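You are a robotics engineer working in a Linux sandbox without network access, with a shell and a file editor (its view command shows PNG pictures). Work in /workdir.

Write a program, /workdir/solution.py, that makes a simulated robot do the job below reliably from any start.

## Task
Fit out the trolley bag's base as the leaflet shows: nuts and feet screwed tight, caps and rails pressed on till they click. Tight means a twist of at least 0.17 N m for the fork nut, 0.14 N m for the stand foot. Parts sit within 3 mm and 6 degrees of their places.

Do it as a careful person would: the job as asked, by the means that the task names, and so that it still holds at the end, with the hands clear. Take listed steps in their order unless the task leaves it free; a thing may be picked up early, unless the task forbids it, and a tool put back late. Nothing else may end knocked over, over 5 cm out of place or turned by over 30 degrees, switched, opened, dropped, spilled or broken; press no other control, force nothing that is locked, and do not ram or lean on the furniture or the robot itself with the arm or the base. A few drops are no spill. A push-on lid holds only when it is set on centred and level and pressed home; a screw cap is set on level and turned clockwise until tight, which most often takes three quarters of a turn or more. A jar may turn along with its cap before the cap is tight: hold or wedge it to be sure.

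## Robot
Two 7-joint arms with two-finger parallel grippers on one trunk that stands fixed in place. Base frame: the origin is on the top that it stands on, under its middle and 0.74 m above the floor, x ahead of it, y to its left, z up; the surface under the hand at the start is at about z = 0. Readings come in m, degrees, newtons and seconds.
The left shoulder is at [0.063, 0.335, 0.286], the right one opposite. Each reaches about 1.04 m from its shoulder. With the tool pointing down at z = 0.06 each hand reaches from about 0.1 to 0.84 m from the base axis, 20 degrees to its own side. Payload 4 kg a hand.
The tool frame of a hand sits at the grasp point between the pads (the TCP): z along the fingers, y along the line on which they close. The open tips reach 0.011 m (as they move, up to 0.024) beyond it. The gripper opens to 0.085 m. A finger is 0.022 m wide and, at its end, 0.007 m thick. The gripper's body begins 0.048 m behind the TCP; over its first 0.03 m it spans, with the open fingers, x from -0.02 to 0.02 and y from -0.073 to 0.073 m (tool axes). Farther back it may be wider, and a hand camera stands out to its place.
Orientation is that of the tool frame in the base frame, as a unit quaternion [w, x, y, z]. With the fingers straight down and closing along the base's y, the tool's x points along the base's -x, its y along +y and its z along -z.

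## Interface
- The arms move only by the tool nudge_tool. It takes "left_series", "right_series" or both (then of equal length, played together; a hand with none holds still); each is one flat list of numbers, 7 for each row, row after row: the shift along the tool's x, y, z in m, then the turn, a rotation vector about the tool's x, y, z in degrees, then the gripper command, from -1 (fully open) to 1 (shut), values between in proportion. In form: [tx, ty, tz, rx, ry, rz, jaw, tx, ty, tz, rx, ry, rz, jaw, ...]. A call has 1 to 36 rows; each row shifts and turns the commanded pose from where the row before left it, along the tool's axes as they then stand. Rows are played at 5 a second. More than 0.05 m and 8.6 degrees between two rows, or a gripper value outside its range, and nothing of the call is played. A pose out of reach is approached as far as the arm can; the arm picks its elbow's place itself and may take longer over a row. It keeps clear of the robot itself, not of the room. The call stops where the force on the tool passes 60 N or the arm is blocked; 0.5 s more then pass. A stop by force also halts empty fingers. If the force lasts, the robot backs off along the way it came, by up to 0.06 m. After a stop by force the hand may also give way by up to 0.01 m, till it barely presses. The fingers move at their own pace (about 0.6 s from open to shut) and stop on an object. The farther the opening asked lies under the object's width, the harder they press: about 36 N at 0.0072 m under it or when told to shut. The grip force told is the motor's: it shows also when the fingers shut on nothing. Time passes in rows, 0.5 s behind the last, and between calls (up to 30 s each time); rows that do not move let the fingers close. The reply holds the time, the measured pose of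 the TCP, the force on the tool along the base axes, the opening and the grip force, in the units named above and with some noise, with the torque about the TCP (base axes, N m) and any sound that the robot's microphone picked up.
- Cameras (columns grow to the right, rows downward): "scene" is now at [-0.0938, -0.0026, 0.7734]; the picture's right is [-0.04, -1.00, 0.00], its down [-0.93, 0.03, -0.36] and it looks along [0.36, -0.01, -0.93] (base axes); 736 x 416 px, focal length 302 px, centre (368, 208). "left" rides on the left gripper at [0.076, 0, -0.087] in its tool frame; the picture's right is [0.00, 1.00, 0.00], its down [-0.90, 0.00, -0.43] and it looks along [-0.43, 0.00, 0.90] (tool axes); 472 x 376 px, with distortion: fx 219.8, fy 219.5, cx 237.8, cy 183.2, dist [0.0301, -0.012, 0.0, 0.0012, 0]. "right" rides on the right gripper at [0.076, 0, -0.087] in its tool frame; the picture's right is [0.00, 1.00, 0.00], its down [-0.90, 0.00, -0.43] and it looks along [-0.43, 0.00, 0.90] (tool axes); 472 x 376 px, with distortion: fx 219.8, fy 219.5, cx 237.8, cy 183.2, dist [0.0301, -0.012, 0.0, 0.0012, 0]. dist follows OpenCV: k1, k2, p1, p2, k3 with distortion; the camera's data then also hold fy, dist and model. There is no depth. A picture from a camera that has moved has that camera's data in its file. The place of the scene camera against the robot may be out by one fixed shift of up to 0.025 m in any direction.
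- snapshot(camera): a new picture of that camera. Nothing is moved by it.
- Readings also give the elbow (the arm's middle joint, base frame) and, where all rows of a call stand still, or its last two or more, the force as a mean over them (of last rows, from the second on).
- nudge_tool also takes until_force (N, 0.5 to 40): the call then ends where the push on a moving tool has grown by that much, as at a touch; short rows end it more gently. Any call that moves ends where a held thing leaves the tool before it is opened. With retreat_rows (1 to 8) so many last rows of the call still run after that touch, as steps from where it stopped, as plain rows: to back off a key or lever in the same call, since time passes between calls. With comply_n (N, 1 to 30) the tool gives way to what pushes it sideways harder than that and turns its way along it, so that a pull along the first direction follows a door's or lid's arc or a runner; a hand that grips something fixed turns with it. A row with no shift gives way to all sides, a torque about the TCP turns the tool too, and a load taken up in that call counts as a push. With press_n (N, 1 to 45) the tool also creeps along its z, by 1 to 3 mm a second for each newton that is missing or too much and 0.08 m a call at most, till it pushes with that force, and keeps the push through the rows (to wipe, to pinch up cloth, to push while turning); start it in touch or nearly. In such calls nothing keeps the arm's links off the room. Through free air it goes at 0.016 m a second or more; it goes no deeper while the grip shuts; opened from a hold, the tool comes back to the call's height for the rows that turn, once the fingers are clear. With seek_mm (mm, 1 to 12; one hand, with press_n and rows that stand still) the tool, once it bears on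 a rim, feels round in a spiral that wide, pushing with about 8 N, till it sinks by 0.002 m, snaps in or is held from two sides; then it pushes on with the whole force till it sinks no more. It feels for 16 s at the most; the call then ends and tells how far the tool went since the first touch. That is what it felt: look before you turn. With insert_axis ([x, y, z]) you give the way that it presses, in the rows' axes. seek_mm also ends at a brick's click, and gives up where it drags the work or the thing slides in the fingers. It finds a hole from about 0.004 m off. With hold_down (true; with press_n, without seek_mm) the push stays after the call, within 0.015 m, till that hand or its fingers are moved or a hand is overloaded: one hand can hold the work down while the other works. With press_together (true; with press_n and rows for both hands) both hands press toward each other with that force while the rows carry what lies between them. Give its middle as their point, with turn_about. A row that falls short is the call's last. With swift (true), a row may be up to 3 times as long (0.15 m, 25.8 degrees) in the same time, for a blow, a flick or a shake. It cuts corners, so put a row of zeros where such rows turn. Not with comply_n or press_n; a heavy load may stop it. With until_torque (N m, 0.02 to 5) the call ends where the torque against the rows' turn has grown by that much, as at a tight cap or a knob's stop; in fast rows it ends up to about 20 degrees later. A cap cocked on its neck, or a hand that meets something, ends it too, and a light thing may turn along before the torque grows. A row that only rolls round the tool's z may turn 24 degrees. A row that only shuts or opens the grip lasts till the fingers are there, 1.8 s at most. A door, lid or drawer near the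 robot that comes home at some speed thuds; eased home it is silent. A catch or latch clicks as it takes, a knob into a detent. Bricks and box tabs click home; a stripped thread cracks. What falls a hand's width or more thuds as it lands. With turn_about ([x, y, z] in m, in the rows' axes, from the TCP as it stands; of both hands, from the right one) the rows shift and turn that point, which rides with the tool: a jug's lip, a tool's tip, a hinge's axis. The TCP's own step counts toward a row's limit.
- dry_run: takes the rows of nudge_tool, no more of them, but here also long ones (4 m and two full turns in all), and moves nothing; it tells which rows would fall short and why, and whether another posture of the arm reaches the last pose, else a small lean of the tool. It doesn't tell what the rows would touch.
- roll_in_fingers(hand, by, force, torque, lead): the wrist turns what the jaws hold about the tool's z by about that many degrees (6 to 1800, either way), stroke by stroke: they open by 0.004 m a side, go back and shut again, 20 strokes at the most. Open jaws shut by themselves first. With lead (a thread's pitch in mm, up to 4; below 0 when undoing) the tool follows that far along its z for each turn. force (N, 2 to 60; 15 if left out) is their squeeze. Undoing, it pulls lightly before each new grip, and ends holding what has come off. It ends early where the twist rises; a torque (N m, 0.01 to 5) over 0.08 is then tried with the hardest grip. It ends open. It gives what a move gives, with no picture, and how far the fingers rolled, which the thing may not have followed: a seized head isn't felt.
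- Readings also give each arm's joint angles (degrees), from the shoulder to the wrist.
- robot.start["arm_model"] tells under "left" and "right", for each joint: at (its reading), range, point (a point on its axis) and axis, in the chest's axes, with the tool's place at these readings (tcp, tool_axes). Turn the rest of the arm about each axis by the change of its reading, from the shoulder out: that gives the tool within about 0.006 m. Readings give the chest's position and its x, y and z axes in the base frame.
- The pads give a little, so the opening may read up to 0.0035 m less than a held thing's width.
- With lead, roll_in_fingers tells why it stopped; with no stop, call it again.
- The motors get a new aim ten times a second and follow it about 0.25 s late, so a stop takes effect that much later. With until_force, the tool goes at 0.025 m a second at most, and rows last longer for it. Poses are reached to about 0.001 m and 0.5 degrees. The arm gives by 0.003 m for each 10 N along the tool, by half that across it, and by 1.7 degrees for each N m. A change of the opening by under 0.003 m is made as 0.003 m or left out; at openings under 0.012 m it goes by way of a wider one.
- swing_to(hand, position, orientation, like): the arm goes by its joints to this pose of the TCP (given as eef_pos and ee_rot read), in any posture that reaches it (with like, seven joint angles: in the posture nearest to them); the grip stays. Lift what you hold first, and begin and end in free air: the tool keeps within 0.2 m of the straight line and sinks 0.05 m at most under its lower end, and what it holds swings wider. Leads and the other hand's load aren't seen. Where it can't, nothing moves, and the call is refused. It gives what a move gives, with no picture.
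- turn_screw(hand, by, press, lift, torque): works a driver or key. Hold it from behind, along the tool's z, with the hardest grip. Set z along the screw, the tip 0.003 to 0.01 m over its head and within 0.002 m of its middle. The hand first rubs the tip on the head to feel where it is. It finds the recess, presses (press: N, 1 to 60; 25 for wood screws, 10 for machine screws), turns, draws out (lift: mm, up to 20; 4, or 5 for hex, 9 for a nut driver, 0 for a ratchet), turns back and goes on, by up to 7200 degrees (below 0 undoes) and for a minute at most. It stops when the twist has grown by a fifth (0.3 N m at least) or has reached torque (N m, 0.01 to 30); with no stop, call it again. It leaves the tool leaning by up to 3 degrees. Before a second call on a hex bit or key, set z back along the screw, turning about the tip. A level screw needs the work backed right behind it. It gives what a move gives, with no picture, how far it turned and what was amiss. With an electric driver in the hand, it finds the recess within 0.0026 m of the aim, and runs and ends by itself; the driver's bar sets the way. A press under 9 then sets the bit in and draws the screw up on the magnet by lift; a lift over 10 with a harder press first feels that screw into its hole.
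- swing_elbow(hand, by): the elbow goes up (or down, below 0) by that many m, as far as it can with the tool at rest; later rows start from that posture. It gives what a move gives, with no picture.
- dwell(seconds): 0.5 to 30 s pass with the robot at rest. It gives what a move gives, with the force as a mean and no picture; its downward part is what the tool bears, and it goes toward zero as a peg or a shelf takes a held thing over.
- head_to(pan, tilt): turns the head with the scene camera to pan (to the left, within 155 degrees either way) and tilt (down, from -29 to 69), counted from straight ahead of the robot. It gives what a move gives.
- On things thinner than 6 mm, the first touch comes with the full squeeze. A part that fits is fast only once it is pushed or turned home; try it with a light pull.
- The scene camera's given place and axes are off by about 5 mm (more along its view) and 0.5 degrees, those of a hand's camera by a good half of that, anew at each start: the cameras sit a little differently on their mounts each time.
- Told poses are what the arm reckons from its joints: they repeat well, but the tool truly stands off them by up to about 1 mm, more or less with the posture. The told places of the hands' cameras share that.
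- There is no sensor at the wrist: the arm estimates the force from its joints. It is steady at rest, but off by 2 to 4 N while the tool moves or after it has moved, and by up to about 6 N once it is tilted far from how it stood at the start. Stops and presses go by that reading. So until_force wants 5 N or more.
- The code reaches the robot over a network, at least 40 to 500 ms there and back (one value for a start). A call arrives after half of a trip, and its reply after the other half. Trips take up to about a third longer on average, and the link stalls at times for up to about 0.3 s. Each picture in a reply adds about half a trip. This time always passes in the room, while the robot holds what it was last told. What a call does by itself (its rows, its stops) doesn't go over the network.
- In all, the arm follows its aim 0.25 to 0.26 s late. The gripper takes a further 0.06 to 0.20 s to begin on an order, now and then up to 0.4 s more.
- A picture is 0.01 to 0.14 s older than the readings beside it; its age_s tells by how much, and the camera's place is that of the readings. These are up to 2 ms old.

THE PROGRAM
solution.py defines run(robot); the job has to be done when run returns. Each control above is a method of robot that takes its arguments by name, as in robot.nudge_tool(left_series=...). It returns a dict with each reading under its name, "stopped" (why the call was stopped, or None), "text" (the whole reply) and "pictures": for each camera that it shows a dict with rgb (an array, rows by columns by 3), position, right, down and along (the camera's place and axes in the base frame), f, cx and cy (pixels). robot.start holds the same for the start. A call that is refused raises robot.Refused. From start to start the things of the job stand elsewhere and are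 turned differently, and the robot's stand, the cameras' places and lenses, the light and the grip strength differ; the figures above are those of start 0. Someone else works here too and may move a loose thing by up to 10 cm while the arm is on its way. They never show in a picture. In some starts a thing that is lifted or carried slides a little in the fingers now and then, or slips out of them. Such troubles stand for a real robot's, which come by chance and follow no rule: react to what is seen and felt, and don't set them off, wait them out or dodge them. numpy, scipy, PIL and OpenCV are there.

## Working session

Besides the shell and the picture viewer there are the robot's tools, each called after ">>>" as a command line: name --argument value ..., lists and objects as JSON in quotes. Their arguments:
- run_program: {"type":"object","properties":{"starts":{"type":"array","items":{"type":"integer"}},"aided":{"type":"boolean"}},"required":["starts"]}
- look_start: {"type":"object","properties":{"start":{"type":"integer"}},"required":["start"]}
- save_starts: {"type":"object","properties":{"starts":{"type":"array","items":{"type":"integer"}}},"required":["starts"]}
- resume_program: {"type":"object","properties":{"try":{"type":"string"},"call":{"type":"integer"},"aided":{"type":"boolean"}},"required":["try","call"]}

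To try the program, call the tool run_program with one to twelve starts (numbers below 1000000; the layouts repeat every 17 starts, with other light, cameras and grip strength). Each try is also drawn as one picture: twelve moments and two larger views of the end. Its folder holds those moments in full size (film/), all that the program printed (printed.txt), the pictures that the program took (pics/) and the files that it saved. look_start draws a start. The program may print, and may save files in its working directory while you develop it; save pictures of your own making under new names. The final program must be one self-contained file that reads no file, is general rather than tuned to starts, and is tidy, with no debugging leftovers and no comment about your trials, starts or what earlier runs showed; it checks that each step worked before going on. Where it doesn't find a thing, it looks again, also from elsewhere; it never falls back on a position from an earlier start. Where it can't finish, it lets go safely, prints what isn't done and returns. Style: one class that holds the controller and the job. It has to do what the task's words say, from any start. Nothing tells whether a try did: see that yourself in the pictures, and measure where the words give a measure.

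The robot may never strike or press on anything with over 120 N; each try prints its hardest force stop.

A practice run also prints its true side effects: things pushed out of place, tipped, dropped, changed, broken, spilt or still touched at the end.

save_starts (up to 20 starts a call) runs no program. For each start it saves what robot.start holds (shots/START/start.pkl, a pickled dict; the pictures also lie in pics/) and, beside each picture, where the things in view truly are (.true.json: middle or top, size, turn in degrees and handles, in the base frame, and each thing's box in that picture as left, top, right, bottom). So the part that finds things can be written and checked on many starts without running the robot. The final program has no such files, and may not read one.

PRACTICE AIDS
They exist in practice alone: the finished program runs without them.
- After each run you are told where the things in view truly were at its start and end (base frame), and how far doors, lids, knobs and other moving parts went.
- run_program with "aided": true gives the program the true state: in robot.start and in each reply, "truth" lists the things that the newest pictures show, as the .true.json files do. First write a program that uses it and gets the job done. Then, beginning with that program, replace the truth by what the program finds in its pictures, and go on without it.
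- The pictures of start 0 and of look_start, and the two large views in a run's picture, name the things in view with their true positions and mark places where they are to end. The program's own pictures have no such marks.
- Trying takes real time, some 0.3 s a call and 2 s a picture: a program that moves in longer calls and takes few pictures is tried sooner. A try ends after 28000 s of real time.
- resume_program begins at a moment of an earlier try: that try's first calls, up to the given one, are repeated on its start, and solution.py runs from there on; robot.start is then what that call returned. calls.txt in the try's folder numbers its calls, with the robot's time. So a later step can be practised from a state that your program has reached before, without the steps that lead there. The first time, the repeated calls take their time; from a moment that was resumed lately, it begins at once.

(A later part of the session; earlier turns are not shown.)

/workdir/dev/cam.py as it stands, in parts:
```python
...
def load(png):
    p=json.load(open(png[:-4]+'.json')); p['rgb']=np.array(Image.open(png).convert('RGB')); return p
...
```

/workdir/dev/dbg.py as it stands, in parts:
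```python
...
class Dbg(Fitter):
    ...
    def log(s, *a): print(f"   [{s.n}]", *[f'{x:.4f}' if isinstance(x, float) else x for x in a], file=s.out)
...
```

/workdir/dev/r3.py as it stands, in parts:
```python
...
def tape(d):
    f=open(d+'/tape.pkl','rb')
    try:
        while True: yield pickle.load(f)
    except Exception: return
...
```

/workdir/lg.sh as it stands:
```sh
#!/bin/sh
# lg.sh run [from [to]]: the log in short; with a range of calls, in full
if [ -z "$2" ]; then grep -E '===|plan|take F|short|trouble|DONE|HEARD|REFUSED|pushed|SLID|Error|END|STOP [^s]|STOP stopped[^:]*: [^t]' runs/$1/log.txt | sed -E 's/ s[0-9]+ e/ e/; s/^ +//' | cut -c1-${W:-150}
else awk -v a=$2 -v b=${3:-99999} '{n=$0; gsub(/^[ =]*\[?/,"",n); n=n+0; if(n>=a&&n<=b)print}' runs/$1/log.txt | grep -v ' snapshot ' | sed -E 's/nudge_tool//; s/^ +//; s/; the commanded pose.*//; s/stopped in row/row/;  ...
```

```bash
cd /workdir && f() { W=170 ./lg.sh $1 $2 $3 | grep -v 'pan \|standoff'; }; f 021_start13 61 130; echo; f 021_start3 41 66
```

```text
61 t190   r[361.9 -25.3 105.2] l59 y-51 w43.2 F[-2  0  0]
[61] DROPPED [362.4 -25.5 105.7]
=== [61] t190 cpu40 skid rail L try 1
[62]   - wheel fork[404 164  33]z1.00 s5102 e0.84 g1.0
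[62]   + skid rail[316  30  46]z0.00 s449 e0.86 g2.6 true-est [ 0.6 -0.2  0. ] yaw-15.0 tilt90
[62] plan right skid rail[316  30  46]z0.00 s449 e0.86 g2.6 cost18.6 lean15 w17 open23 rest [-0. -0. -1.]
63 t197   r[361.9 -25.7 160.9] l59 y-51 w43.2 F[-2  1 -2]
64 t198   r[362.3 -25.8 161.2] l59 y-51 w50.4 F[-1  0 -1]
65 t202 swing_to  r[369.6  17.1 147.9] l15 y-38 w50.4 F[-1  1  0] dq55 off0
67 t204   r[329.1  47.7 147.6] l15 y-38 w50.4 F[ 0  1 -1]
68 t206   r[329.4  47.7 126.4] l15 y-38 w50.4 F[-1  0  1]
[69]   - fork nut[239 152  17]z1.00 s1275 e0.86 g1.5
[69]   - wheel fork[357 113  33]z1.00 s10762 e0.74 g1.1
[69]   - skid rail[317  30  45]z0.00 s2500 e0.84 g2.6
[69]   + fork nut[239 152  17]z1.00 s2790 e0.85 g1.0 true-est [-0.8  0.1 -0.2] yaw88.0 tilt0
[69]   + wheel fork[357 113  33]z1.00 s23464 e0.73 g0.7 true-est [ 0.1 -0.1  0.3] yaw-108.0 tilt0
[69]   + skid rail[317  30  46]z-0.00 s5582 e0.87 g0.8 true-est [-0.2  0.1  0.5] yaw-15.0 tilt90
[69] again right skid rail[317  30  46]z-0.00 s5582 e0.87 g0.8 cost19.2 lean15 w17 open23 rest [-0. -0. -1.]
70 t217   r[330.   46.  126.5] l15 y-38 w23.2 F[-1  1  1]
71 t220  {'until_force': 6} r[321.   35.6  72.7] l15 y-38 w23.2 F[0 2 2]
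72 t222   r[321.1  35.8  73.1] l15 y-38 w16.8 F[0 2 2]
73 t223   r[321.5  34.9 162.2] l15 y-38 w16.8 F[ 0  1 -1] H[-0.3  0.2 -0.2]t90
[73] take True
74 t228 swing_to  r[346.3 -57.4 158.4] l58 y-75 w16.8 F[-2  4 -2] dq60 off1 H[-0.4  0.2 -1. ]t32
[75]   held share [0.71 0.69 0.45 0.44 0.42 0.41 0.37 0.37] 166.0992
[75]   held [-0.  -0.2 -0.5] [-0.06 -0.21 -0.05] true-est [-0.5  0.1  0.6] yaw-58.0 tilt32
76 t231   r[346.2 -57.3 158.5] l58 y-75 w16.8 F[-2  4 -2] H[-0.3  0.4 -0.3]t32
77 t233   r[346.3 -56.9  95.1] l58 y-75 w17.2 F[-2  3  0] H[0.4 0.2 0.5]t32
78 t235  {'until_force': 6} r[346.4 -57.3  69.4] l58 y-74 w17.2 F[0 4 4] H[ 0.5  0.5 -0.2]t32
79 t236   r[346.3 -57.8  68.6] l58 y-74 w32.8 F[-1  2  1]
80 t238   r[333.9 -11.6  97. ] l58 y-74 w33.2 F[-1  2 -1]
=== [80] t238 cpu56 skid rail L try 2
[80] plan right skid rail[352 -80  46]z1.00 s0 e1.00 ginf cost1.7 lean0 w18 open34 rest None
81 t239   r[334.1 -12.5 157.6] l58 y-75 w33.2 F[-2  3 -2]
82 t241   r[334.1 -12.4 157.2] l58 y-74 w50.0 F[-2  3 -2]
83 t242   r[334.  -12.5 163.1] l58 y-74 w50.0 F[ 0  4 -3]
84 t246 swing_to  r[327.6 -36.1 145.9] l0 y-60 w50.0 F[-2  1 -1] dq57 off1
[85]   - skid rail[352 -80  46]z1.00 s0 e1.00 ginf
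[85]   + skid rail[359 -88  46]z0.01 s2754 e0.90 g0.9 true-est [-0.1  0.4  0.3] yaw-6.0 tilt90
[85] take False
=== [85] t246 cpu57 skid rail L try 3
[85] plan right skid rail[359 -88  46]z0.01 s2754 e0.90 g0.9 cost20.1 lean0 w17 open33 rest [-0. -0. -1.]
86 t256   r[327.6 -36.1 145.8] l0 y-60 w50.0 F[-2  1 -1]
87 t258 swing_to  r[333.8 -44.9 146.6] l0 y-59 w50.0 F[-1  3 -1] dq2 off1
89 t260   r[359.5 -88.5 129. ] l1 y-59 w50.0 F[-1  1 -1]
[90] again right skid rail[359 -88  46]z0.00 s5816 e0.85 g0.9 cost18.3 lean7 w17 open33 rest [-0. -0. -1.]
91 t267   r[368.3 -82.6 128.5] l7 y-59 w33.2 F[-3  2  0]
92 t270  {'until_force': 6} r[362.  -86.3  73.8] l7 y-59 w33.2 F[-1  2  1]
93 t272   r[361.9 -86.4  73.7] l7 y-59 w17.2 F[-1  2  1]
94 t274   r[361.8 -86.5 162.4] l7 y-59 w17.2 F[-1  1 -1] H[-0.2  0.6 -0.8]t90
[94] take True
95 t280 swing_to  r[283.9 -62.5 158.3] l52 y-127 w16.8 F[ 0  1 -1] dq80 off2 H[-0.4  0.2 -0.2]t38
[96]   held share [0.73 0.72] 170.7270
[96]   held [-0.  -0.3 -0.6] [-0.05 -0.06 -0.07] true-est [-0.7 -0.3  0.1] yaw-118.0 tilt38
97 t282   r[283.8 -62.5 158.3] l52 y-127 w16.8 F[ 0  1 -2] H[-0.4  0.4  0.5]t38
98 t284   r[283.4 -62.6  94.6] l52 y-128 w16.8 F[0 1 0] H[ 0.  -0.1  0.4]t38
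99 t286  {'until_force': 6} r[283.3 -62.4  70. ] l52 y-128 w16.8 F[0 1 5] H[0.3 0.3 0.1]t38
100 t287   r[283.5 -62.6  68.5] l52 y-128 w28.8 F[-1  2  1]
101 t289   r[310.1 -28.  102.2] l52 y-128 w29.1 F[-1  1 -1]
=== [101] t289 cpu71 skid rail L try 4
[102]   - skid rail[270 -79  46]z1.00 s0 e1.00 ginf
[102]   + skid rail[264 -89  46]z-0.00 s403 e0.81 g2.6 true-est [1.3 0.7 0. ] yaw4.0 tilt90
103 t292   r[310.  -28.4 156.7] l52 y-128 w28.8 F[ 0  2 -1]
104 t293   r[309.8 -28.3 155.9] l52 y-128 w85.3 F[ 0  2 -1]
105 t294   r[309.8 -28.4 170.6] l52 y-128 w85.3 F[-1  3 -2]
106 t298 swing_to  r[498.7 107.7 180.8] l0 y-150 w85.3 F[-1  1 -1] dq37 off1
[107]   - axle pin[327 218  16]z-0.00 s417 e0.73 g1.7
[107]   + axle pin[321 208  27]z-0.00 s374 e0.73 g1.7 true-est [-1.1  0.4  0.2] yaw-180.0 tilt90
[107] plan left skid rail[264 -89  46]z-0.00 s403 e0.81 g2.6 cost17.6 lean7 w17 open33 rest [-0. -0. -1.]
108 t310   l[269.7 580.  330.1] l0 y30 w50.4 F[ 0 -1  2]
109 t315 swing_to  r[ 269.9 -580.2  330.2] l0 y150 w85.3 F[0 2 0] dq92 off4
110 t321 swing_to  l[279.6 -40.3 147.5] l8 y-121 w50.4 F[0 0 1] dq110 off1
112 t324   l[254.1 -83.4 128.8] l8 y-121 w50.4 F[0 0 0]
[113]   - skid rail[265 -89  45]z-0.01 s2114 e0.90 g2.6
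[113]   + skid rail[265 -89  47]z-0.01 s4812 e0.88 g0.9 true-est [-0.1  0.9 -0.7] yaw4.0 tilt90
[113] again left skid rail[265 -89  47]z-0.01 s4812 e0.88 g0.9 cost20.5 lean1 w17 open33 rest [-0. -0. -1.]
114 t328   l[265.2 -89.5 130. ] l1 y-121 w33.2 F[0 0 1]
115 t332  {'until_force': 6} l[264.9 -89.1  75.2] l1 y-121 w33.2 F[ 0 -1  2]
116 t333   l[264.9 -89.1  75.5] l1 y-121 w17.2 F[ 0 -1  2]
117 t335   l[265.1 -88.4 163. ] l1 y-121 w17.2 F[ 0 -1 -1] H[-0.9  0.5  1.6]t89
[117] take True
118 t337   l[264.6 -88.7 213.1] l1 y-121 w17.2 F[ 0 -1  0] H[-0.7 -0.1  0.7]t89
119 t343 swing_to  l[292.7 -79.8 204.5] l52 y180 w16.8 F[ 0 -3  0] dq87 off1 H[0.1 0.2 1.6]t37
120 t344   l[292.2 -80.4 154.2] l52 y180 w16.8 F[-1 -3  0] H[-0.5  0.4  1.8]t37
[121]   held share [0.7  0.69 0.41 0.4  0.49 0.48 0.52 0.52] 165.1486
[121]   held [-0.   0.1  0. ] [0.01 0.18 0.02] true-est [-0.6  0.4 -0.8] yaw-179.0 tilt37
122 t347   l[292.4 -80.4 154.4] l52 y180 w16.8 F[-1 -3  0] H[-0.5 -0.3  1.3]t37
123 t349   l[292.3 -80.2  91.3] l52 y-180 w16.8 F[ 0 -3  0] H[-0.3 -0.1  1.2]t37
124 t351  {'until_force': 6} l[292.3 -80.5  67.3] l52 y-180 w16.8 F[ 0 -4  4] H[-0.4 -0.2  1.2]t37
125 t353   l[292.3 -80.4  67.2] l52 y-180 w20.8 F[-1 -4  0]
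126 t355   l[335.7 -80.3  98.6] l52 y-180 w20.8 F[ 0 -3  0]
=== [126] t355 cpu87 skid rail L try 5
[126] plan left skid rail[270 -80  46]z1.00 s0 e1.00 ginf cost1.6 lean0 w18 open34 rest None
127 t356   l[335.8 -80.3 153.8] l52 y-180 w20.8 F[ 0 -2 -1]
128 t358   l[335.9 -80.5 154. ] l52 y-180 w50.0 F[ 0 -2 -1]
129 t359   l[335.5 -80.  164.5] l52 y-180 w50.0 F[ 0 -2 -1]
130 t363 swing_to  l[319.8 -80.8 146.1] l0 y-180 w50.0 F[0 0 0] dq54 off0

41 t134   l[224.2 225.5  98.1] l57 y14 w42.9 F[-2  0 -1]
[41] DROPPED [224.1 225.8  98.1]
=== [41] t134 cpu35 skid rail L try 1
[42]   + skid rail[131 233   8]z-1.00 s426 e0.88 g3.0 true-est [ 1.2 -0.5 -0.5] yaw35.0 tilt180
[42] plan left skid rail[131 233   8]z-1.00 s426 e0.88 g3.0 cost17.3 lean23 w18 open34 rest [0. 1. 0.]
43 t143   l[223.6 225.9 161.2] l56 y14 w42.9 F[-2  1 -1]
44 t144   l[223.6 225.9 161.3] l56 y14 w50.0 F[-1  1 -1]
45 t150 swing_to  l[196.6 225.5 147.8] l22 y-145 w50.0 F[-1  0 -1] dq104 off3
47 t152   l[155.2 196.1 147.8] l23 y-145 w50.0 F[ 1  2 -2]
48 t153   l[155.8 196.5  78.1] l23 y-145 w50.0 F[ 0  0 -1]
[49]   - skid rail[133 232   8]z-1.00 s1932 e0.92 g3.0
[49]   + skid rail[133 232   8]z-1.00 s3370 e0.88 g0.9 true-est [-0.5 -0.4  1.1] yaw35.0 tilt180
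[49] again left skid rail[133 232   8]z-1.00 s3370 e0.88 g0.9 cost18.3 lean22 w18 open34 rest [0. 1. 0.]
50 t158   l[149.4 206.3  83.2] l22 y-145 w34.0 F[ 1  0 -1]
51 t161  {'until_force': 6} l[137.9 224.1  32.2] l22 y-145 w34.0 F[ 0  1 -1]
52 t162   l[137.8 224.3  32.2] l22 y-145 w18.1 F[ 1  1 -1]
53 t164   l[137.6 224.2 158.3] l22 y-145 w18.1 F[ 1  1 -2] H[-0.1  0.4 -1.2]t180
[53] take True
54 t169 swing_to  l[366.8 237.1 157.3] l58 y-129 w18.1 F[-3  0  0] dq70 off1 H[ 0.3  0.3 -0.7]t119
[55]   held share [0.69 0.67 0.42 0.41 0.5  0.48 0.45 0.44] 168.2918
[55]   held [-0.  -0.3 -1. ] [-0.05 -0.2  -0.13] true-est [-0.1 -0.6  0.4] yaw51.0 tilt119
56 t171   l[366.7 237.  157.4] l58 y-129 w18.1 F[-3  0  0] H[0.4 0.6 0.2]t119
57 t173   l[366.3 236.5  94.3] l58 y-129 w18.1 F[-1  0  1] H[ 0.4  0.2 -0.4]t119
58 t175  {'until_force': 6} l[366.5 236.6  69.5] l58 y-129 w18.1 F[-3  0  2] H[ 0.3  0.2 -0.1]t119 STOP row 6: touch
59 t176   l[366.4 236.6  69.3] l58 y-130 w30.0 F[-2  0  1]
60 t178   l[396.  273.3  98.4] l58 y-130 w30.0 F[-2  0  1]
=== [60] t178 cpu48 skid rail L try 2
[60] plan left skid rail[354 221  46]z-0.00 s0 e1.00 ginf cost19.4 lean0 w17 open33 rest [-0. -0. -1.]
61 t187   l[396.3 272.9 156.5] l58 y-130 w30.0 F[-2  1  0]
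62 t188   l[396.4 272.8 156.4] l58 y-130 w50.0 F[-2  1  0]
63 t189   l[396.  272.9 163.5] l58 y-130 w50.0 F[-2  0  0]
64 t193 swing_to  l[397.2 245.5 145.6] l0 y-151 w50.0 F[1 0 1] dq51 off1
[65]   - skid rail[354 221  46]z-0.00 s0 e1.00 ginf
[65]   + skid rail[355 210  46]z-1.00 s3399 e0.85 g0.9 true-est [-0.4 -0.2  0.3] yaw77.0 tilt180
[65] take False
=== [65] t193 cpu58 skid rail L try 3
[65] plan left skid rail[355 210  46]z-1.00 s3399 e0.85 g0.9 cost18.7 lean14 w18 open34 rest [0. 1. 0.]
66 t202   l[397.1 245.5 145.7] l0 y-151 w50.0 F[1 0 1]
```

```bash
cd /workdir && cat > ts.py <<'EOF'
"""ts.py runprefix kind: outcome of each staging, from the truth in the tape"""
import sys,glob,re,pickle,numpy as np
for d in sorted(glob.glob(f'/workdir/runs/{sys.argv[1]}*'),key=lambda d:int(d.split('start')[1])):
    L=open(d+'/log.txt').read().split('\n'); T=None; kind=None
    for i,l in enumerate(L):
        if l.startswith('==='): kind=l
        m=re.match(r"(\d+) t\d+ nudge_tool \{'until_force': 6\} .\[(.*?)\] l(\d+) y\S+ w(\S+) F\[(.*?)\] H\[(.*?)\]t(\d+)(.*)",l)
        if m and sys.argv[2] in kind and i+2<len(L) and (n:=re.match(r"\d+ t\d+ nudge_tool  .\[(.*?)\] l\d+ y\S+ w(\S+) F\[(.*?)\]$",L[i+1])):
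            if T is None:
                f=open(d+'/tape.pkl','rb'); T={}
                try:
                    while True:
                        e=pickle.load(f)
                        if not isinstance(e[3],str): T[e[0]]=e[3].get('truth',[])
                except Exception: pass
            p=np.array(m[2].split(),float)/1000; out=[]
            for k in range(4):
                c=[t for t in T.get(int(m[1])+k,[]) if sys.argv[2] in t['name']]
                if c:
                    t=min(c,key=lambda t:np.linalg.norm(t['centre']-p)); 
                    if k==0: c0=np.array(t['centre'])
                    out.append(f"t{t['tilt']}@{t['centre'][2]*1000:.1f}d{np.linalg.norm((t['centre']-c0)[:2])*1000:.0f}")
            print(d.split('start')[1],m[1],f'l{m[3]} w{m[4]}>{n[2]} Fz{m[5].split()[2]}>{n[3].split()[2]}','touch' if m[8] else '',*out)
EOF
python3 ts.py 021 rail
```

```text
3 58 l58 w18.1>30.0 Fz2>1 touch t119@56.0d0 t180@46.0d10 t180@46.0d10 t180@46.0d10
3 83 l58 w18.1>25.5 Fz-1>-2 touch t120@54.0d0 t180@46.0d9 t180@46.0d9 t180@46.0d9
3 115 l58 w18.1>25.5 Fz0>-2 touch t121@54.0d0 t180@46.0d9 t180@46.0d9 t180@46.0d9
3 140 l58 w18.1>25.5 Fz-2>-2 touch t121@54.0d0 t180@46.0d13 t180@46.0d13 t180@46.0d13
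3 167 l58 w18.1>25.5 Fz4>-1  t120@54.0d0 t180@46.0d12 t180@46.0d12 t180@46.0d12
6 61 l52 w16.7>20.9 Fz6>4  t38@49.0d0 t27@49.0d2 t0@46.0d7 t0@46.0d7
6 104 l58 w18.0>25.5 Fz4>2  t119@54.0d0 t180@46.0d13 t180@46.0d13 t180@46.0d13
6 129 l58 w18.0>26.0 Fz6>7  t120@25.0d0 t180@18.0d12 t180@18.0d12 t180@18.0d12
6 154 l58 w18.0>26.0 Fz-1>-2 touch t121@54.0d0 t180@46.0d9 t180@46.0d9 t180@46.0d9
6 176 l58 w18.0>26.0 Fz2>-2  t119@53.0d0 t180@46.0d11 t180@46.0d11 t180@46.0d11
6 209 l59 w18.0>26.0 Fz2>-2  t121@54.0d0 t180@46.0d11 t180@46.0d11 t180@46.0d11
10 84 l52 w16.8>20.9 Fz6>1  t39@49.0d0 t33@49.0d1 t0@46.0d9 t0@46.0d9
10 107 l0 w18.0>34.1 Fz1>0 touch t0@18.0d0 t0@18.0d1 t0@18.0d1 t0@18.0d1
10 135 l0 w18.0>34.1 Fz1>0 touch t0@18.0d0 t0@18.0d1 t0@18.0d1 t0@18.0d1
13 78 l58 w17.2>32.8 Fz4>1  t32@55.0d0 t90@46.0d10 t90@46.0d10 t90@46.0d10
13 99 l52 w16.8>28.8 Fz5>1  t38@53.0d0 t90@46.0d9 t90@46.0d9 t90@46.0d9
13 124 l52 w16.8>20.8 Fz4>0  t37@49.0d0 t30@49.0d1 t0@46.0d5 t0@46.0d5
13 144 l0 w18.0>34.0 Fz6>1  t0@46.0d0 t0@46.0d0 t0@46.0d0 t0@46.0d0
16 73 l52 w16.8>33.3 Fz2>0  t39@27.0d0 t90@18.0d8 t90@18.0d8 t90@18.0d8
16 115 l52 w16.8>21.3 Fz3>1 touch t38@49.0d0 t32@49.0d1 t0@46.0d9 t0@46.0d9
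16 156 l0 w17.8>34.3 Fz2>2 touch t0@46.0d0 t0@46.0d0 t0@46.0d0 t0@46.0d0
20 74 l52 w16.8>20.7 Fz7>4  t39@49.0d0 t32@49.0d2 t0@46.0d2 t0@46.0d2
20 115 l58 w16.8>32.8 Fz4>4  t32@56.0d0 t90@46.0d12 t90@46.0d12 t90@46.0d12
20 136 l52 w16.8>28.8 Fz6>4  t37@53.0d0 t90@46.0d10 t90@46.0d10 t90@46.0d10
20 160 l52 w16.8>20.7 Fz4>1  t37@49.0d0 t29@49.0d1 t0@46.0d8 t0@46.0d8
20 182 l1 w17.9>33.9 Fz0>0 touch t0@46.0d0 t0@46.0d0 t0@46.0d0 t0@46.0d0
30 81 l0 w18.0>34.1 Fz4>1  t1@46.0d0 t0@46.0d0 t0@46.0d0 t0@46.0d0
30 100 l0 w18.0>34.1 Fz3>1  t1@46.0d0 t0@46.0d0 t0@46.0d0 t0@46.0d0
33 72 l52 w16.8>21.3 Fz3>2 touch t37@49.0d0 t31@49.0d1 t0@46.0d0 t0@46.0d0
33 92 l0 w18.0>34.0 Fz2>1 touch t0@46.0d0 t0@46.0d0 t0@46.0d0 t0@46.0d0
```

```bash
cd /workdir && for s in 2 5 8; do echo "--- $s"; awk '/DROPPED/{c++} c>=1' runs/021_start$s/log.txt | grep -E 'skid rail|take F|STOP|GAVE|again' | cut -c1-160 | awk '/GAVE/{exit} {print}' | head -${N:-26}; done; cat dev/pp.py
```

```text
--- 2
=== [40] t129 cpu38 skid rail L try 1
   [46]   + skid rail[361 155  18]z1.00 s2123 e0.70 g1.2 true-est [-0.7 -1.5  0.2] yaw-5.0 tilt90
   [46] plan right skid rail[361 155  18]z1.00 s2123 e0.70 g1.2 cost1.6 lean0 w18 open30 rest None
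   [52] again right skid rail[360 154  18]z1.00 s4059 e0.56 g1.2 cost2.3 lean1 w18 open34 rest None
   [57] READY skid rail L tries 1 t26 believed tilt 89 true-est [-0.5 -0.8 -1.4] yaw-40.0 tilt90
=== [61] t166 cpu44 skid rail L try 1
   [67]   + skid rail[ 287 -167   46]z0.02 s2466 e0.89 g1.2 true-est [-0.1 -0.7 -0.3] yaw173.0 tilt90
   [67] plan right skid rail[ 287 -167   46]z0.02 s2466 e0.89 g1.2 cost21.8 lean8 w17 open21 rest [-0. -0. -1.]
   [72] again None
   [72] take False
=== [72] t191 cpu58 skid rail L try 2
   [72] trouble no skid rail can be taken
=== [72] t191 cpu61 skid rail L try 3
   [73]   + skid rail[394 290  17]z1.00 s446 e0.88 g3.3 true-est [ 0.7 -1.1  0.7] yaw-98.0 tilt0
   [77]   + skid rail[ 287 -167   46]z0.02 s2481 e0.89 g1.2 true-est [-0.4 -0.8 -0.3] yaw173.0 tilt90
   [77] plan right skid rail[ 287 -167   46]z0.02 s2481 e0.89 g1.2 cost22.4 lean8 w17 open21 rest [-0. -0. -1.]
   [82] again None
   [82] take False
=== [82] t223 cpu76 skid rail L try 4
   [87]   - skid rail[394 290  17]z1.00 s441 e0.88 g3.3
   [87]   + skid rail[396 290  17]z1.00 s2293 e0.83 g1.2 true-est [-0.7 -0.7  0.7] yaw-98.0 tilt0
   [93] plan right skid rail[ 287 -168   45]z0.01 s2653 e0.81 g1.2 cost22.9 lean45 w17 open21 rest [-0. -0. -1.]
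   [100]   + skid rail[ 403 -116   18]z0.00 s1680 e0.66 g0.5 true-est [-116.5  -52.2   28.2] yaw173.0 tilt90
   [100] again None
   [100] take False
=== [100] t261 cpu96 skid rail L try 5
--- 5
=== [40] t127 cpu29 skid rail L try 1
   [46]   + skid rail[340 281  17]z1.00 s2655 e0.84 g1.2 true-est [-1.1 -0.3  1.1] yaw158.0 tilt0
   [46] trouble no skid rail can be taken
=== [46] t134 cpu34 skid rail L try 2
   [47]   + skid rail[339 281  17]z1.00 s385 e0.82 g3.5 true-est [-0.4  0.2  0.7] yaw158.0 tilt0
   [49]   - skid rail[339 281  17]z1.00 s385 e0.82 g3.5
   [49]   + skid rail[340 282  17]z1.00 s2234 e0.90 g1.5 true-est [-1.3 -1.2  1.4] yaw158.0 tilt0
   [49]   + skid rail[514 389  16]z0.99 s2316 e0.77 g1.1 true-est [-2.4 -0.3 -0.2] yaw108.0 tilt10
   [49] trouble no skid rail can be taken
=== [49] t142 cpu42 skid rail L try 3
   [50]   + skid rail[500 383  18]z-0.96 s180 e0.64 g4.0 true-est [11.8  6.2 -2. ] yaw108.0 tilt10
   [50]   + skid rail[339 281  17]z1.00 s378 e0.82 g3.5 true-est [-0.4  0.2  0.7] yaw158.0 tilt0
   [50] plan left skid rail[500 383  18]z-0.96 s180 e0.64 g4.0 cost16.6 lean5 w18 open30 rest [0. 1. 0.]
   [53]   - skid rail[500 383  18]z-0.96 s180 e0.64 g4.0
   [53]   + skid rail[514 390  16]z0.99 s2605 e0.77 g1.1 true-est [-2.  -0.9 -0.1] yaw108.0 tilt10
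   [53] take False
=== [53] t163 cpu52 skid rail L try 4
   [57] trouble no skid rail can be taken
=== [57] t169 cpu58 skid rail L try 5
   [58]   + skid rail[500 383  18]z-0.96 s190 e0.65 g4.0 true-est [11.8  6.2 -2. ] yaw108.0 tilt10
   [58]   + skid rail[339 281  17]z1.00 s395 e0.83 g3.5 true-est [-0.4  0.3  0.7] yaw158.0 tilt0
   [58] plan left skid rail[500 383  18]z-0.96 s190 e0.65 g4.0 cost17.7 lean5 w18 open30 rest [0. 1. 0.]
   [61]   + skid rail[514 390  16]z-0.06 s461 e0.66 g1.1 true-est [-1.5 -0.6 -0.4] yaw108.0 tilt10
   [64]   + skid rail[514 390  16]z0.99 s1078 e0.76 g0.9 true-est [-2.4 -0.6  0.1] yaw108.0 tilt10
   [64] again None
   [64] take False
--- 8
=== [41] t156 cpu38 skid rail L try 1
   [47]   + skid rail[424 268  17]z1.00 s2395 e0.90 g1.2 true-est [-0.5 -0.6  0.7] yaw-146.0 tilt0
   [47] trouble no skid rail can be taken
=== [47] t164 cpu43 skid rail L try 2
   [48]   + skid rail[439 415  17]z1.00 s564 e0.93 g3.0 true-est [ 0.8 -0.4  0.8] yaw-90.0 tilt0
   [48]   + skid rail[422 267  17]z1.00 s411 e0.90 g2.8 true-est [ 1.6 -0.3  0.8] yaw-146.0 tilt0
   [48] trouble no skid rail can be taken
=== [48] t164 cpu48 skid rail L try 3
   [49]   + skid rail[439 415  17]z1.00 s566 e0.92 g3.0 true-est [ 0.8 -0.4  0.8] yaw-90.0 tilt0
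   [49]   + skid rail[422 267  17]z1.00 s409 e0.90 g2.8 true-est [ 1.6 -0.3  0.8] yaw-146.0 tilt0
   [49] trouble no skid rail can be taken
=== [49] t164 cpu52 skid rail L try 4
   [50]   + skid rail[439 415  17]z1.00 s568 e0.92 g3.0 true-est [ 0.8 -0.4  0.8] yaw-90.0 tilt0
   [50]   + skid rail[422 267  17]z1.00 s412 e0.90 g2.8 true-est [ 1.6 -0.3  0.8] yaw-146.0 tilt0
   [52]   - skid rail[422 267  17]z1.00 s412 e0.90 g2.8
   [52]   + skid rail[424 267  17]z1.00 s2504 e0.94 g1.2 true-est [ 0.2 -0.4  1. ] yaw-146.0 tilt0
   [56]   - skid rail[439 415  17]z1.00 s568 e0.92 g3.0
   [56]   + skid rail[441 415  17]z1.00 s2054 e0.73 g1.2 true-est [-0.6 -0.3  0.6] yaw-90.0 tilt0
   [56] trouble no skid rail can be taken
=== [56] t195 cpu64 skid rail L try 5
   [57]   + skid rail[439 415  17]z1.00 s572 e0.93 g3.0 true-est [ 0.8 -0.4  0.8] yaw-90.0 tilt0
   [57]   + skid rail[422 267  17]z1.00 s613 e0.90 g2.8 true-est [ 1.7 -0.3  0.8] yaw-146.0 tilt0
   [57] trouble no skid rail can be taken
=== [57] t195 cpu69 skid rail L try 6
   [58]   + skid rail[439 415  17]z1.00 s571 e0.93 g3.0 true-est [ 0.8 -0.4  0.8] yaw-90.0 tilt0
   [58]   + skid rail[422 267  17]z1.00 s616 e0.90 g2.8 true-est [ 1.6 -0.3  0.8] yaw-146.0 tilt0
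"""pp.py run n n ...: the pictures of these calls (or the next ones), tiled into v/a.png"""
import sys,glob,cv2,numpy as np,pickle
def tape(run):
    f=open(f'/workdir/runs/{run}/tape.pkl','rb'); out=[]
    try:
        while True: out.append(pickle.load(f))
    except Exception: return out
ims=[]
for a in sys.argv[1:]:
    if '_' in a: run=a; T=[e for e in tape(run) if e[1]=='snapshot']; continue
    e=next(e for e in T if e[0]>=int(a)); im=cv2.imdecode(list(e[3]['pictures'].values())[0]['rgb'],-1)[...,::-1]; im=(255*(im/255)**.75).astype(np.uint8)
    if im.shape[1]>500: im=cv2.resize(im,None,fx=472/736,fy=472/736)
    cv2.putText(im,f'{run[-7:]} {e[0]}',(4,14),0,.45,(0,255,255),1); ims.append(im)
cols=min(len(ims),3 if len(ims)!=4 else 2); M=np.zeros((376*((len(ims)+cols-1)//cols),472*cols,3),np.uint8)
for k,i in enumerate(ims): M[k//cols*376:k//cols*376+i.shape[0],k%cols*472:k%cols*472+i.shape[1]]=i
cv2.imwrite('/workdir/v/a.png',M)
```

```bash
cd /workdir && python3 dev/pp.py 021_start5 46 021_start8 52 021_start2 72 021_start10 332 021_start30 434 021_start5 339 021_start8 287 021_start33 361 021_start30 198
```

```text
(no output)
```

View /workdir/v/a.png

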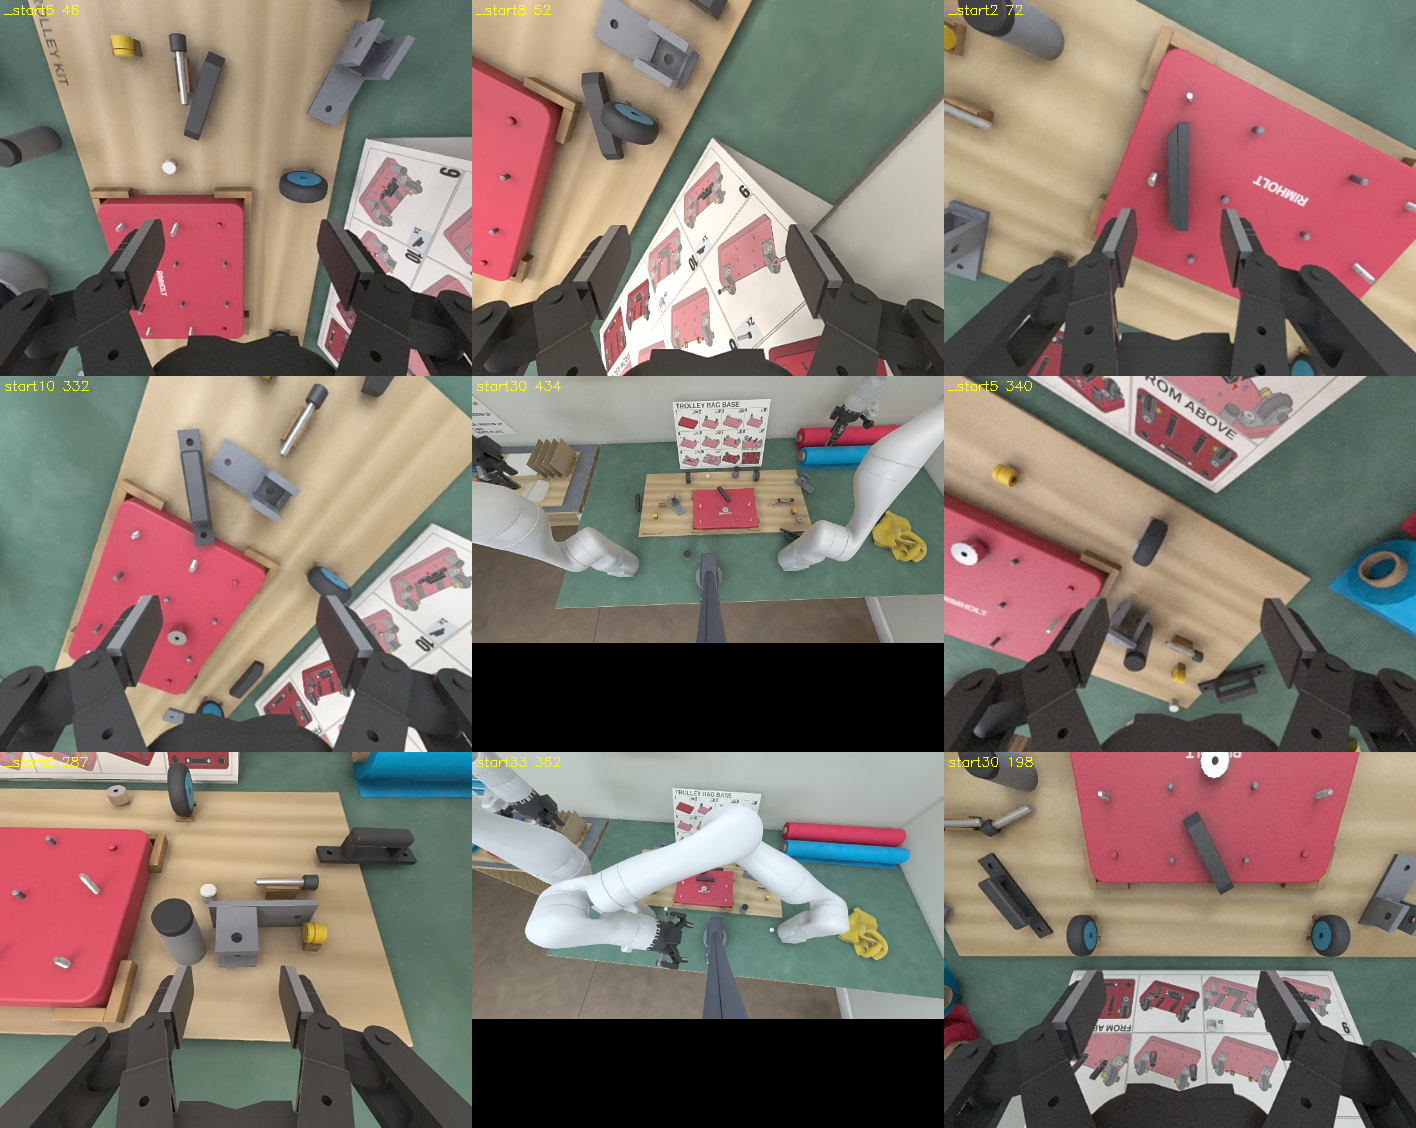

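```bash
cd /workdir && f() { W=170 ./lg.sh $1 $2 $3 | grep -v 'pan \|standoff'; }; f 021_start8 186 204; echo; f 021_start16 371 420 | grep -v '^[0-9]'; python3 dev/pp.py 021_start8 196 200 021_start16 375 378 408 411
```

```text
186 t527   l[475.6  49.9  93.2] l0 y180 w41.6 F[0 0 0]
=== [186] t527 cpu158 handle cap L try 1
[186] plan left handle cap[  34 -209    7]z1.00 s625 e0.80 g1.1 cost7.3 lean0 w17 open33 rest None
187 t529   l[475.   49.7 147.4] l0 y180 w41.6 F[ 0 -1 -1]
188 t530   l[475.1  50.8 147.2] l0 y180 w50.4 F[ 1  0 -2]
189 t535 swing_to  l[  58.9 -165.9  145.9] l0 y60 w50.4 F[ 0 -1  0] dq66 off2
191 t537   l[  34.  -209.7  145.7] l0 y60 w50.4 F[1 0 0]
192 t539   l[  34.3 -209.    88.8] l0 y61 w50.4 F[ 0 -1 -1]
[193] again left handle cap[  33 -209    7]z1.00 s1337 e0.79 g1.1 cost7.8 lean0 w17 open33 rest None
194 t542   l[  32.9 -208.3   89.3] l0 y59 w33.6 F[2 0 0]
195 t545  {'until_force': 6} l[  33.4 -208.1   34.2] l0 y59 w33.6 F[ 0 -1 -1]
196 t547   l[  33.4 -208.9   34.9] l0 y59 w16.8 F[ 0  0 -1]
197 t549   l[  34.  -208.8  160.2] l0 y59 w16.8 F[ 1  1 -1] H[201.5 719.9 123.3]t90
[197] take True
[198]   held share [0.79 0.75] 90.5337
[198]   held [-0.   0.   1.6] [ 0.    0.18 -0.  ] true-est [ 196.7  720.9 -123.2] yaw175.0 tilt90
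[198] READY handle cap L tries 1 t22 believed tilt 0 true-est [ 196.7  720.9 -123.2] yaw175.0 tilt90
199 t567 swing_to  l[204.3 397.6 155.6] l46 y116 w16.8 F[ 2 -1 -1] dq281 off3 H[-138.4  122.9    6.8]t90
200 t569   l[204.2 397.2  72.7] l46 y116 w16.8 F[ 0 -2  1] H[-82.  104.2 -51. ]t90
201 t570   l[204.2 397.4  72.8] l46 y116 w42.4 F[ 0 -2  1]
[201] DROPPED [204.5 397.7  73.2]
=== [201] t570 cpu161 handle cap L try 1
203 t573   l[204.2 397.8 153.8] l46 y116 w42.4 F[2 0 0]
204 t574   l[204.4 397.7 153.3] l46 y116 w85.1 F[2 0 0]

=== [371] t839 cpu184 handle cap L try 1
[371] plan left handle cap[  62 -255    7]z1.00 s1436 e0.69 g0.7 cost11.0 lean23 w17 open33 rest [-0. -0. -1.]
[379] again left handle cap[  62 -255    7]z1.00 s1436 e0.69 g0.7 cost10.0 lean23 w17 open33 rest [-0. -0. -1.]
[383] take True
[385]   held share [0.67 0.59] 87.1983
[385]   SLID [ 0.4  0.  -0.3] [ 0.    3.96 -0.  ] true-est [-216.4  537.9 -123.9] yaw79.0 tilt86
=== [390] t890 cpu201 handle cap L try 2
[390] plan left handle cap[ 330 -291   16]z1.00 s0 e1.00 ginf cost2.3 lean0 w17 open33 rest None
[397]   - handle cap[ 331 -291   16]z1.00 s513 e0.72 ginf
[397]   + handle cap[ 331 -291   16]z1.00 s1177 e0.69 g0.8 true-est [-216.8  537.2   -7.7] yaw79.0 tilt86
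[397] again left handle cap[ 331 -291   16]z1.00 s1177 e0.69 g0.8 cost3.5 lean0 w17 open33 rest None
[401] take True
[402]   held share [0.56 0.51] 96.8708
[402]   SLID [ 0.   0.  -2.4] [ 0.   -0.16  0.  ] true-est [-216.9  536.4 -125.8] yaw79.0 tilt86
[402] READY handle cap L tries 2 t68 believed tilt 0 true-est [-216.9  536.4 -125.8] yaw79.0 tilt86
[404] DROPPED [331.8 187.8 158.5]
=== [404] t913 cpu203 handle cap L try 1
[405]   - wheel[217  74  65]z0.00 s123 e0.67 g1.5
[405]   + axle cap[217  76  45]z-1.00 s136 e0.72 g2.3 true-est [ 0.3 -1.5  1.1] yaw119.0 tilt90
[417]   - axle cap[217  76  45]z-1.00 s142 e0.72 g2.3
[417]   + axle cap[218  76  46]z0.00 s312 e0.85 g1.6 true-est [-0.9 -1.6  0.3] yaw119.0 tilt90
[417]   + handle cap[329 185  44]z1.00 s425 e0.75 g1.1 true-est [-215.2   60.8  -36. ] yaw79.0 tilt86
[417] plan right handle cap[329 185  44]z1.00 s425 e0.75 g1.1 cost0.9 lean0 w17 open33 rest None
```

View /workdir/v/a.png

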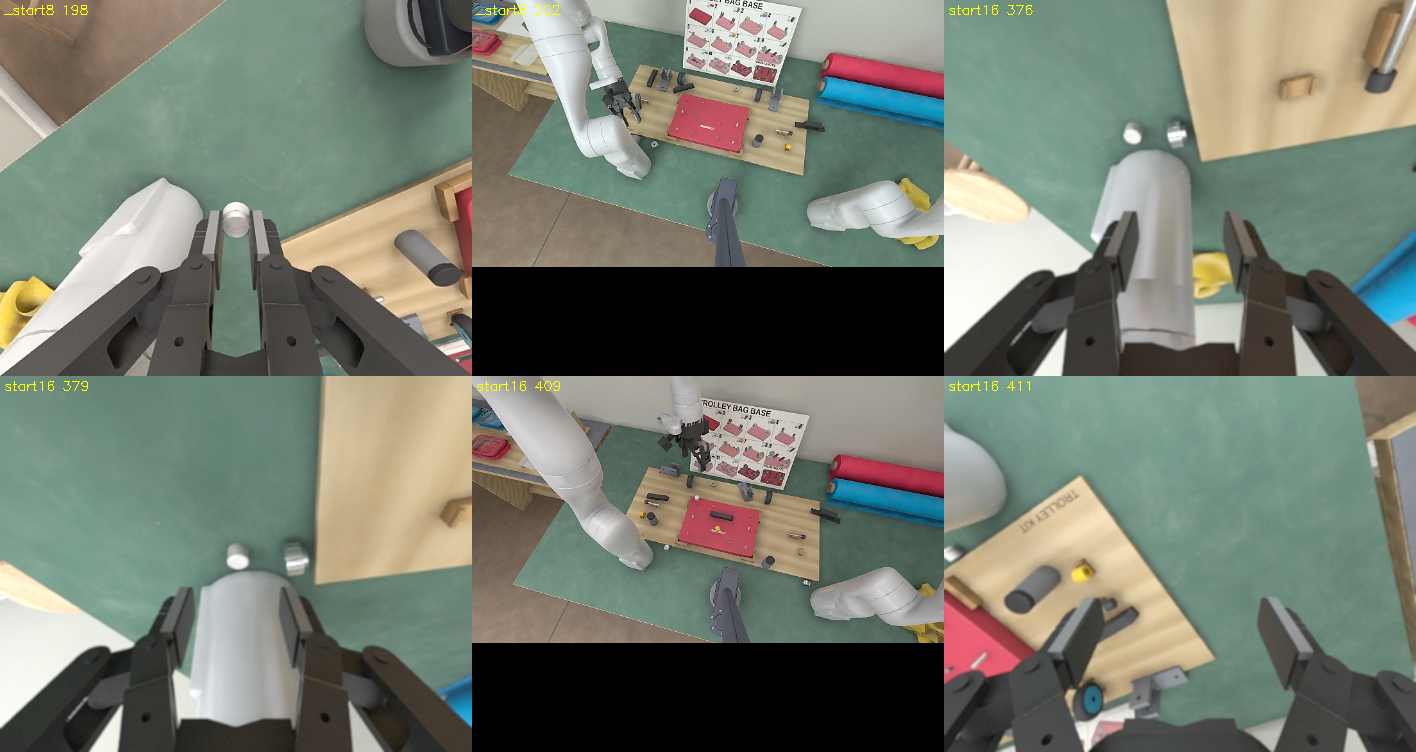

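```bash
cd /workdir && python3 ts.py 021 nut | grep -v ' l[01] '; echo; python3 ts.py 021 wheel | grep -v ' l[01] ';  echo; for k in fork foot handle pin 'axle cap'; do python3 ts.py 021 "$k" | grep -v ' l[01] ' | grep -v "^$" | sed "s/^/$k /" | { if [ "$k" = fork ]; then grep ' w3'; else cat; fi; } ; done | cut -c1-100
```

```text
2 135 l15 w24.4>41.3 Fz1>0 touch t0@17.0d0 t0@17.0d0 t0@17.0d0 t0@17.0d0
2 206 l52 w23.8>41.3 Fz0>-1 touch t13@46.0d0 t0@45.0d1 t0@45.0d1 t0@45.0d1
3 205 l52 w23.3>41.1 Fz3>-1  t97@50.0d0 t90@49.0d0 t90@49.0d0 t90@49.0d0
3 223 l58 w24.1>41.4 Fz0>-1 touch t1@45.0d0 t0@45.0d0 t0@45.0d0 t0@45.0d0
3 274 l52 w23.3>41.1 Fz2>1  t97@22.0d0 t90@21.0d2 t90@21.0d2 t90@21.0d2
3 303 l45 w24.1>41.4 Fz5>0  t15@19.0d0 t0@17.0d3 t0@17.0d3 t0@17.0d3
5 93 l15 w23.3>41.3 Fz0>-1 touch t0@17.0d0 t0@17.0d0 t0@17.0d0 t0@17.0d0
5 132 l52 w23.3>41.5 Fz1>0 touch t108@51.0d0 t90@49.0d3 t90@49.0d3 t90@49.0d3
5 150 l45 w23.3>41.3 Fz3>-1  t0@17.0d0 t0@17.0d0 t0@17.0d0 t0@17.0d0
5 186 l58 w23.3>41.3 Fz0>-1 touch t24@47.0d0 t0@45.0d4 t0@45.0d4 t0@45.0d4
6 235 l8 w23.1>41.1 Fz2>2 touch t0@17.0d0 t0@17.0d0 t0@17.0d0 t0@17.0d0
6 288 l30 w24.9>41.6 Fz5>4 touch t5@18.0d0 t0@17.0d0 t0@17.0d0 t0@17.0d0
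8 131 l52 w23.2>41.3 Fz5>0  t97@22.0d0 t90@21.0d1 t90@21.0d1 t90@21.0d1
8 165 l37 w23.2>41.3 Fz4>0  t8@18.0d0 t0@17.0d1 t0@17.0d1 t0@17.0d1
10 174 l52 w24.7>40.8 Fz5>1  t90@49.0d0 t90@49.0d4 t90@49.0d4 t90@49.0d4
10 220 l45 w23.5>41.3 Fz2>-1  t14@47.0d0 t0@45.0d2 t0@45.0d2 t0@45.0d2
10 253 l52 w23.3>41.3 Fz3>2  t8@46.0d0 t0@45.0d0 t0@45.0d0 t0@45.0d0
12 189 l45 w23.3>41.1 Fz1>0 touch t22@19.0d0 t0@17.0d4 t0@17.0d4 t0@17.0d4
12 226 l52 w23.7>41.1 Fz1>0 touch t21@47.0d0 t0@45.0d5 t0@45.0d5 t0@45.0d5
13 209 l52 w23.2>41.6 Fz1>0  t97@22.0d0 t90@21.0d2 t90@21.0d2 t90@21.0d2
13 288 l52 w23.2>41.3 Fz0>0 touch t15@47.0d0 t0@45.0d2 t0@45.0d2 t0@45.0d2
20 249 l52 w23.2>41.2 Fz2>0  t172@21.0d0 t180@17.0d1 t180@17.0d1 t180@17.0d1
20 286 l52 w24.9>41.7 Fz5>3  t98@50.0d0 t90@49.0d2 t90@49.0d2 t90@49.0d2
20 304 l37 w23.2>41.2 Fz6>4  t172@18.0d0 t180@17.0d1 t180@17.0d1 t180@17.0d1
20 344 l52 w24.9>41.7 Fz6>4  t97@50.0d0 t90@49.0d3 t90@49.0d3 t90@49.0d3
30 153 l52 w23.2>41.2 Fz2>1 touch t16@47.0d0 t0@45.0d2 t0@45.0d2 t0@45.0d2
33 110 l45 w23.2>41.3 Fz1>2  t179@19.0d0 t180@17.0d0 t180@17.0d0 t180@17.0d0
33 135 l52 w24.8>40.8 Fz4>0  t97@50.0d0 t90@49.0d4 t90@49.0d4 t90@49.0d4
33 161 l52 w23.5>41.3 Fz0>0 touch t4@46.0d0 t0@45.0d0 t0@45.0d0 t0@45.0d0
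33 234 l15 w23.2>41.3 Fz1>0 touch t90@21.0d0 t90@21.0d1 t90@21.0d1 t90@21.0d1
33 257 l52 w23.5>41.3 Fz1>1  t171@47.0d0 t180@45.0d1 t180@45.0d1 t180@45.0d1
33 290 l52 w23.2>41.3 Fz4>0  t99@50.0d0 t90@49.0d1 t90@49.0d1 t90@49.0d1
33 312 l45 w23.2>41.3 Fz2>1 touch t7@46.0d0 t0@45.0d0 t0@45.0d0 t0@45.0d0

3 451 l38 w34.0>49.6 Fz1>0 touch t0@33.0d0 t0@33.0d0 t0@33.0d0 t0@33.0d0
3 505 l52 w55.9>72.2 Fz1>0 touch t90@37.0d0 t90@37.0d4 t90@37.0d4 t90@37.0d4
6 421 l52 w56.1>71.9 Fz3>2 touch t90@37.0d0 t90@37.0d6 t90@37.0d6 t90@37.0d6
10 413 l3 w37.9>54.5 Fz6>0  t0@33.0d0 t0@33.0d0 t0@33.0d0 t0@33.0d0
10 534 l53 w55.9>72.0 Fz2>1 touch t90@65.0d0 t90@65.0d3 t90@65.0d3 t90@65.0d3
13 566 l45 w34.0>50.0 Fz1>0 touch t0@33.0d0 t0@33.0d0 t0@33.0d0 t0@33.0d0
16 466 l45 w57.0>72.1 Fz0>0 touch t87@37.0d0 t90@37.0d8 t90@37.0d9 t90@37.0d9
20 429 l53 w55.7>71.7 Fz8>2  t90@37.0d0 t90@37.0d6 t90@37.0d6 t90@37.0d6
30 487 l53 w55.5>71.9 Fz3>-1  t90@37.0d0 t90@37.0d4 t90@37.0d4 t90@37.0d4
33 478 l53 w56.0>68.0 Fz0>0 touch t89@37.0d0 t90@37.0d4 t90@37.0d4 t90@37.0d4

fork 3 451 l38 w34.0>49.6 Fz1>0 touch t0@33.0d0 t0@33.0d0 t0@33.0d0 t0@33.0d0
fork 10 413 l3 w37.9>54.5 Fz6>0  t0@33.0d0 t0@33.0d0 t0@33.0d0 t0@33.0d0
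fork 13 566 l45 w34.0>50.0 Fz1>0 touch t0@33.0d0 t0@33.0d0 t0@33.0d0 t0@33.0d0
foot 2 587 l5 w33.7>48.5 Fz3>2 touch t90@26.0d0 t93@25.0d1 t93@25.0d1 t93@25.0d1
foot 2 622 l52 w31.7>47.2 Fz-2>-2 touch t17@43.0d0 t0@40.0d9 t0@40.0d9 t0@40.0d9
foot 6 596 l58 w31.7>47.3 Fz1>0 touch t16@44.0d0 t0@40.0d15 t0@40.0d15 t0@40.0d15
handle 2 301 l45 w16.8>32.7 Fz4>0  t30@47.0d0 t0@44.0d5 t0@44.0d5 t0@44.0d5
handle 3 391 l52 w17.0>33.7 Fz0>0  t0@26.0d0 t0@26.0d0 t0@26.0d0 t0@26.0d0
handle 5 531 l53 w67.9>82.3 Fz0>-1 touch t0@26.0d0 t0@26.0d0 t0@26.0d0 t0@26.0d0
handle 5 589 l45 w16.1>33.1 Fz0>-1 touch t0@16.0d0 t0@16.0d0 t0@16.0d0 t0@16.0d0
handle 5 608 l52 w17.3>32.4 Fz4>4  t0@16.0d0 t0@16.0d0 t0@16.0d0
handle 8 221 l37 w16.0>32.8 Fz2>1 touch t90@45.0d0 t90@45.0d1 t90@45.0d1 t90@45.0d1
handle 8 241 l45 w16.8>33.6 Fz3>4  t1@16.0d0 t0@16.0d1 t0@16.0d1 t0@16.0d1
handle 10 309 l15 w67.9>82.1 Fz1>-2  t1@26.0d0 t0@26.0d0 t0@26.0d0 t0@26.0d0
handle 10 570 l23 w16.8>32.9 Fz2>2 touch t17@41.0d0 t17@41.0d0 t17@41.0d0
handle 12 365 l45 w16.6>32.9 Fz5>0  t4@44.0d0 t0@44.0d0 t0@44.0d0 t0@44.0d0
handle 12 384 l4 w16.3>32.9 Fz3>2 touch t4@44.0d0 t0@44.0d0 t0@44.0d0 t0@44.0d0
handle 13 451 l37 w68.0>82.4 Fz0>0  t5@29.0d0 t0@26.0d1 t0@26.0d1 t0@26.0d1
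handle 13 511 l37 w16.8>32.8 Fz2>0  t23@19.0d0 t0@16.0d5 t0@16.0d5 t0@16.0d5
handle 16 388 l22 w16.8>32.9 Fz3>2 touch t6@24.0d0 t6@24.0d0 t6@24.0d0 t6@24.0d0
handle 30 294 l37 w16.4>32.5 Fz4>0  t121@20.0d0 t86@17.0d7 t86@17.0d7 t86@17.0d7
handle 30 314 l37 w16.7>32.9 Fz0>0  t19@20.0d0 t0@16.0d3 t0@16.0d3 t0@16.0d3
pin 20 608 l22 w15.7>31.6 Fz3>3 touch t94@16.0d0 t95@15.0d0 t95@15.0d0 t95@15.0d0
axle cap 13 346 l37 w17.6>34.4 Fz5>1  t113@20.0d0 t86@18.0d6 t86@18.0d6 t86@18.0d6
axle cap 20 686 l45 w16.8>33.6 Fz2>2  t97@22.0d0 t86@18.0d2 t86@18.0d2
```

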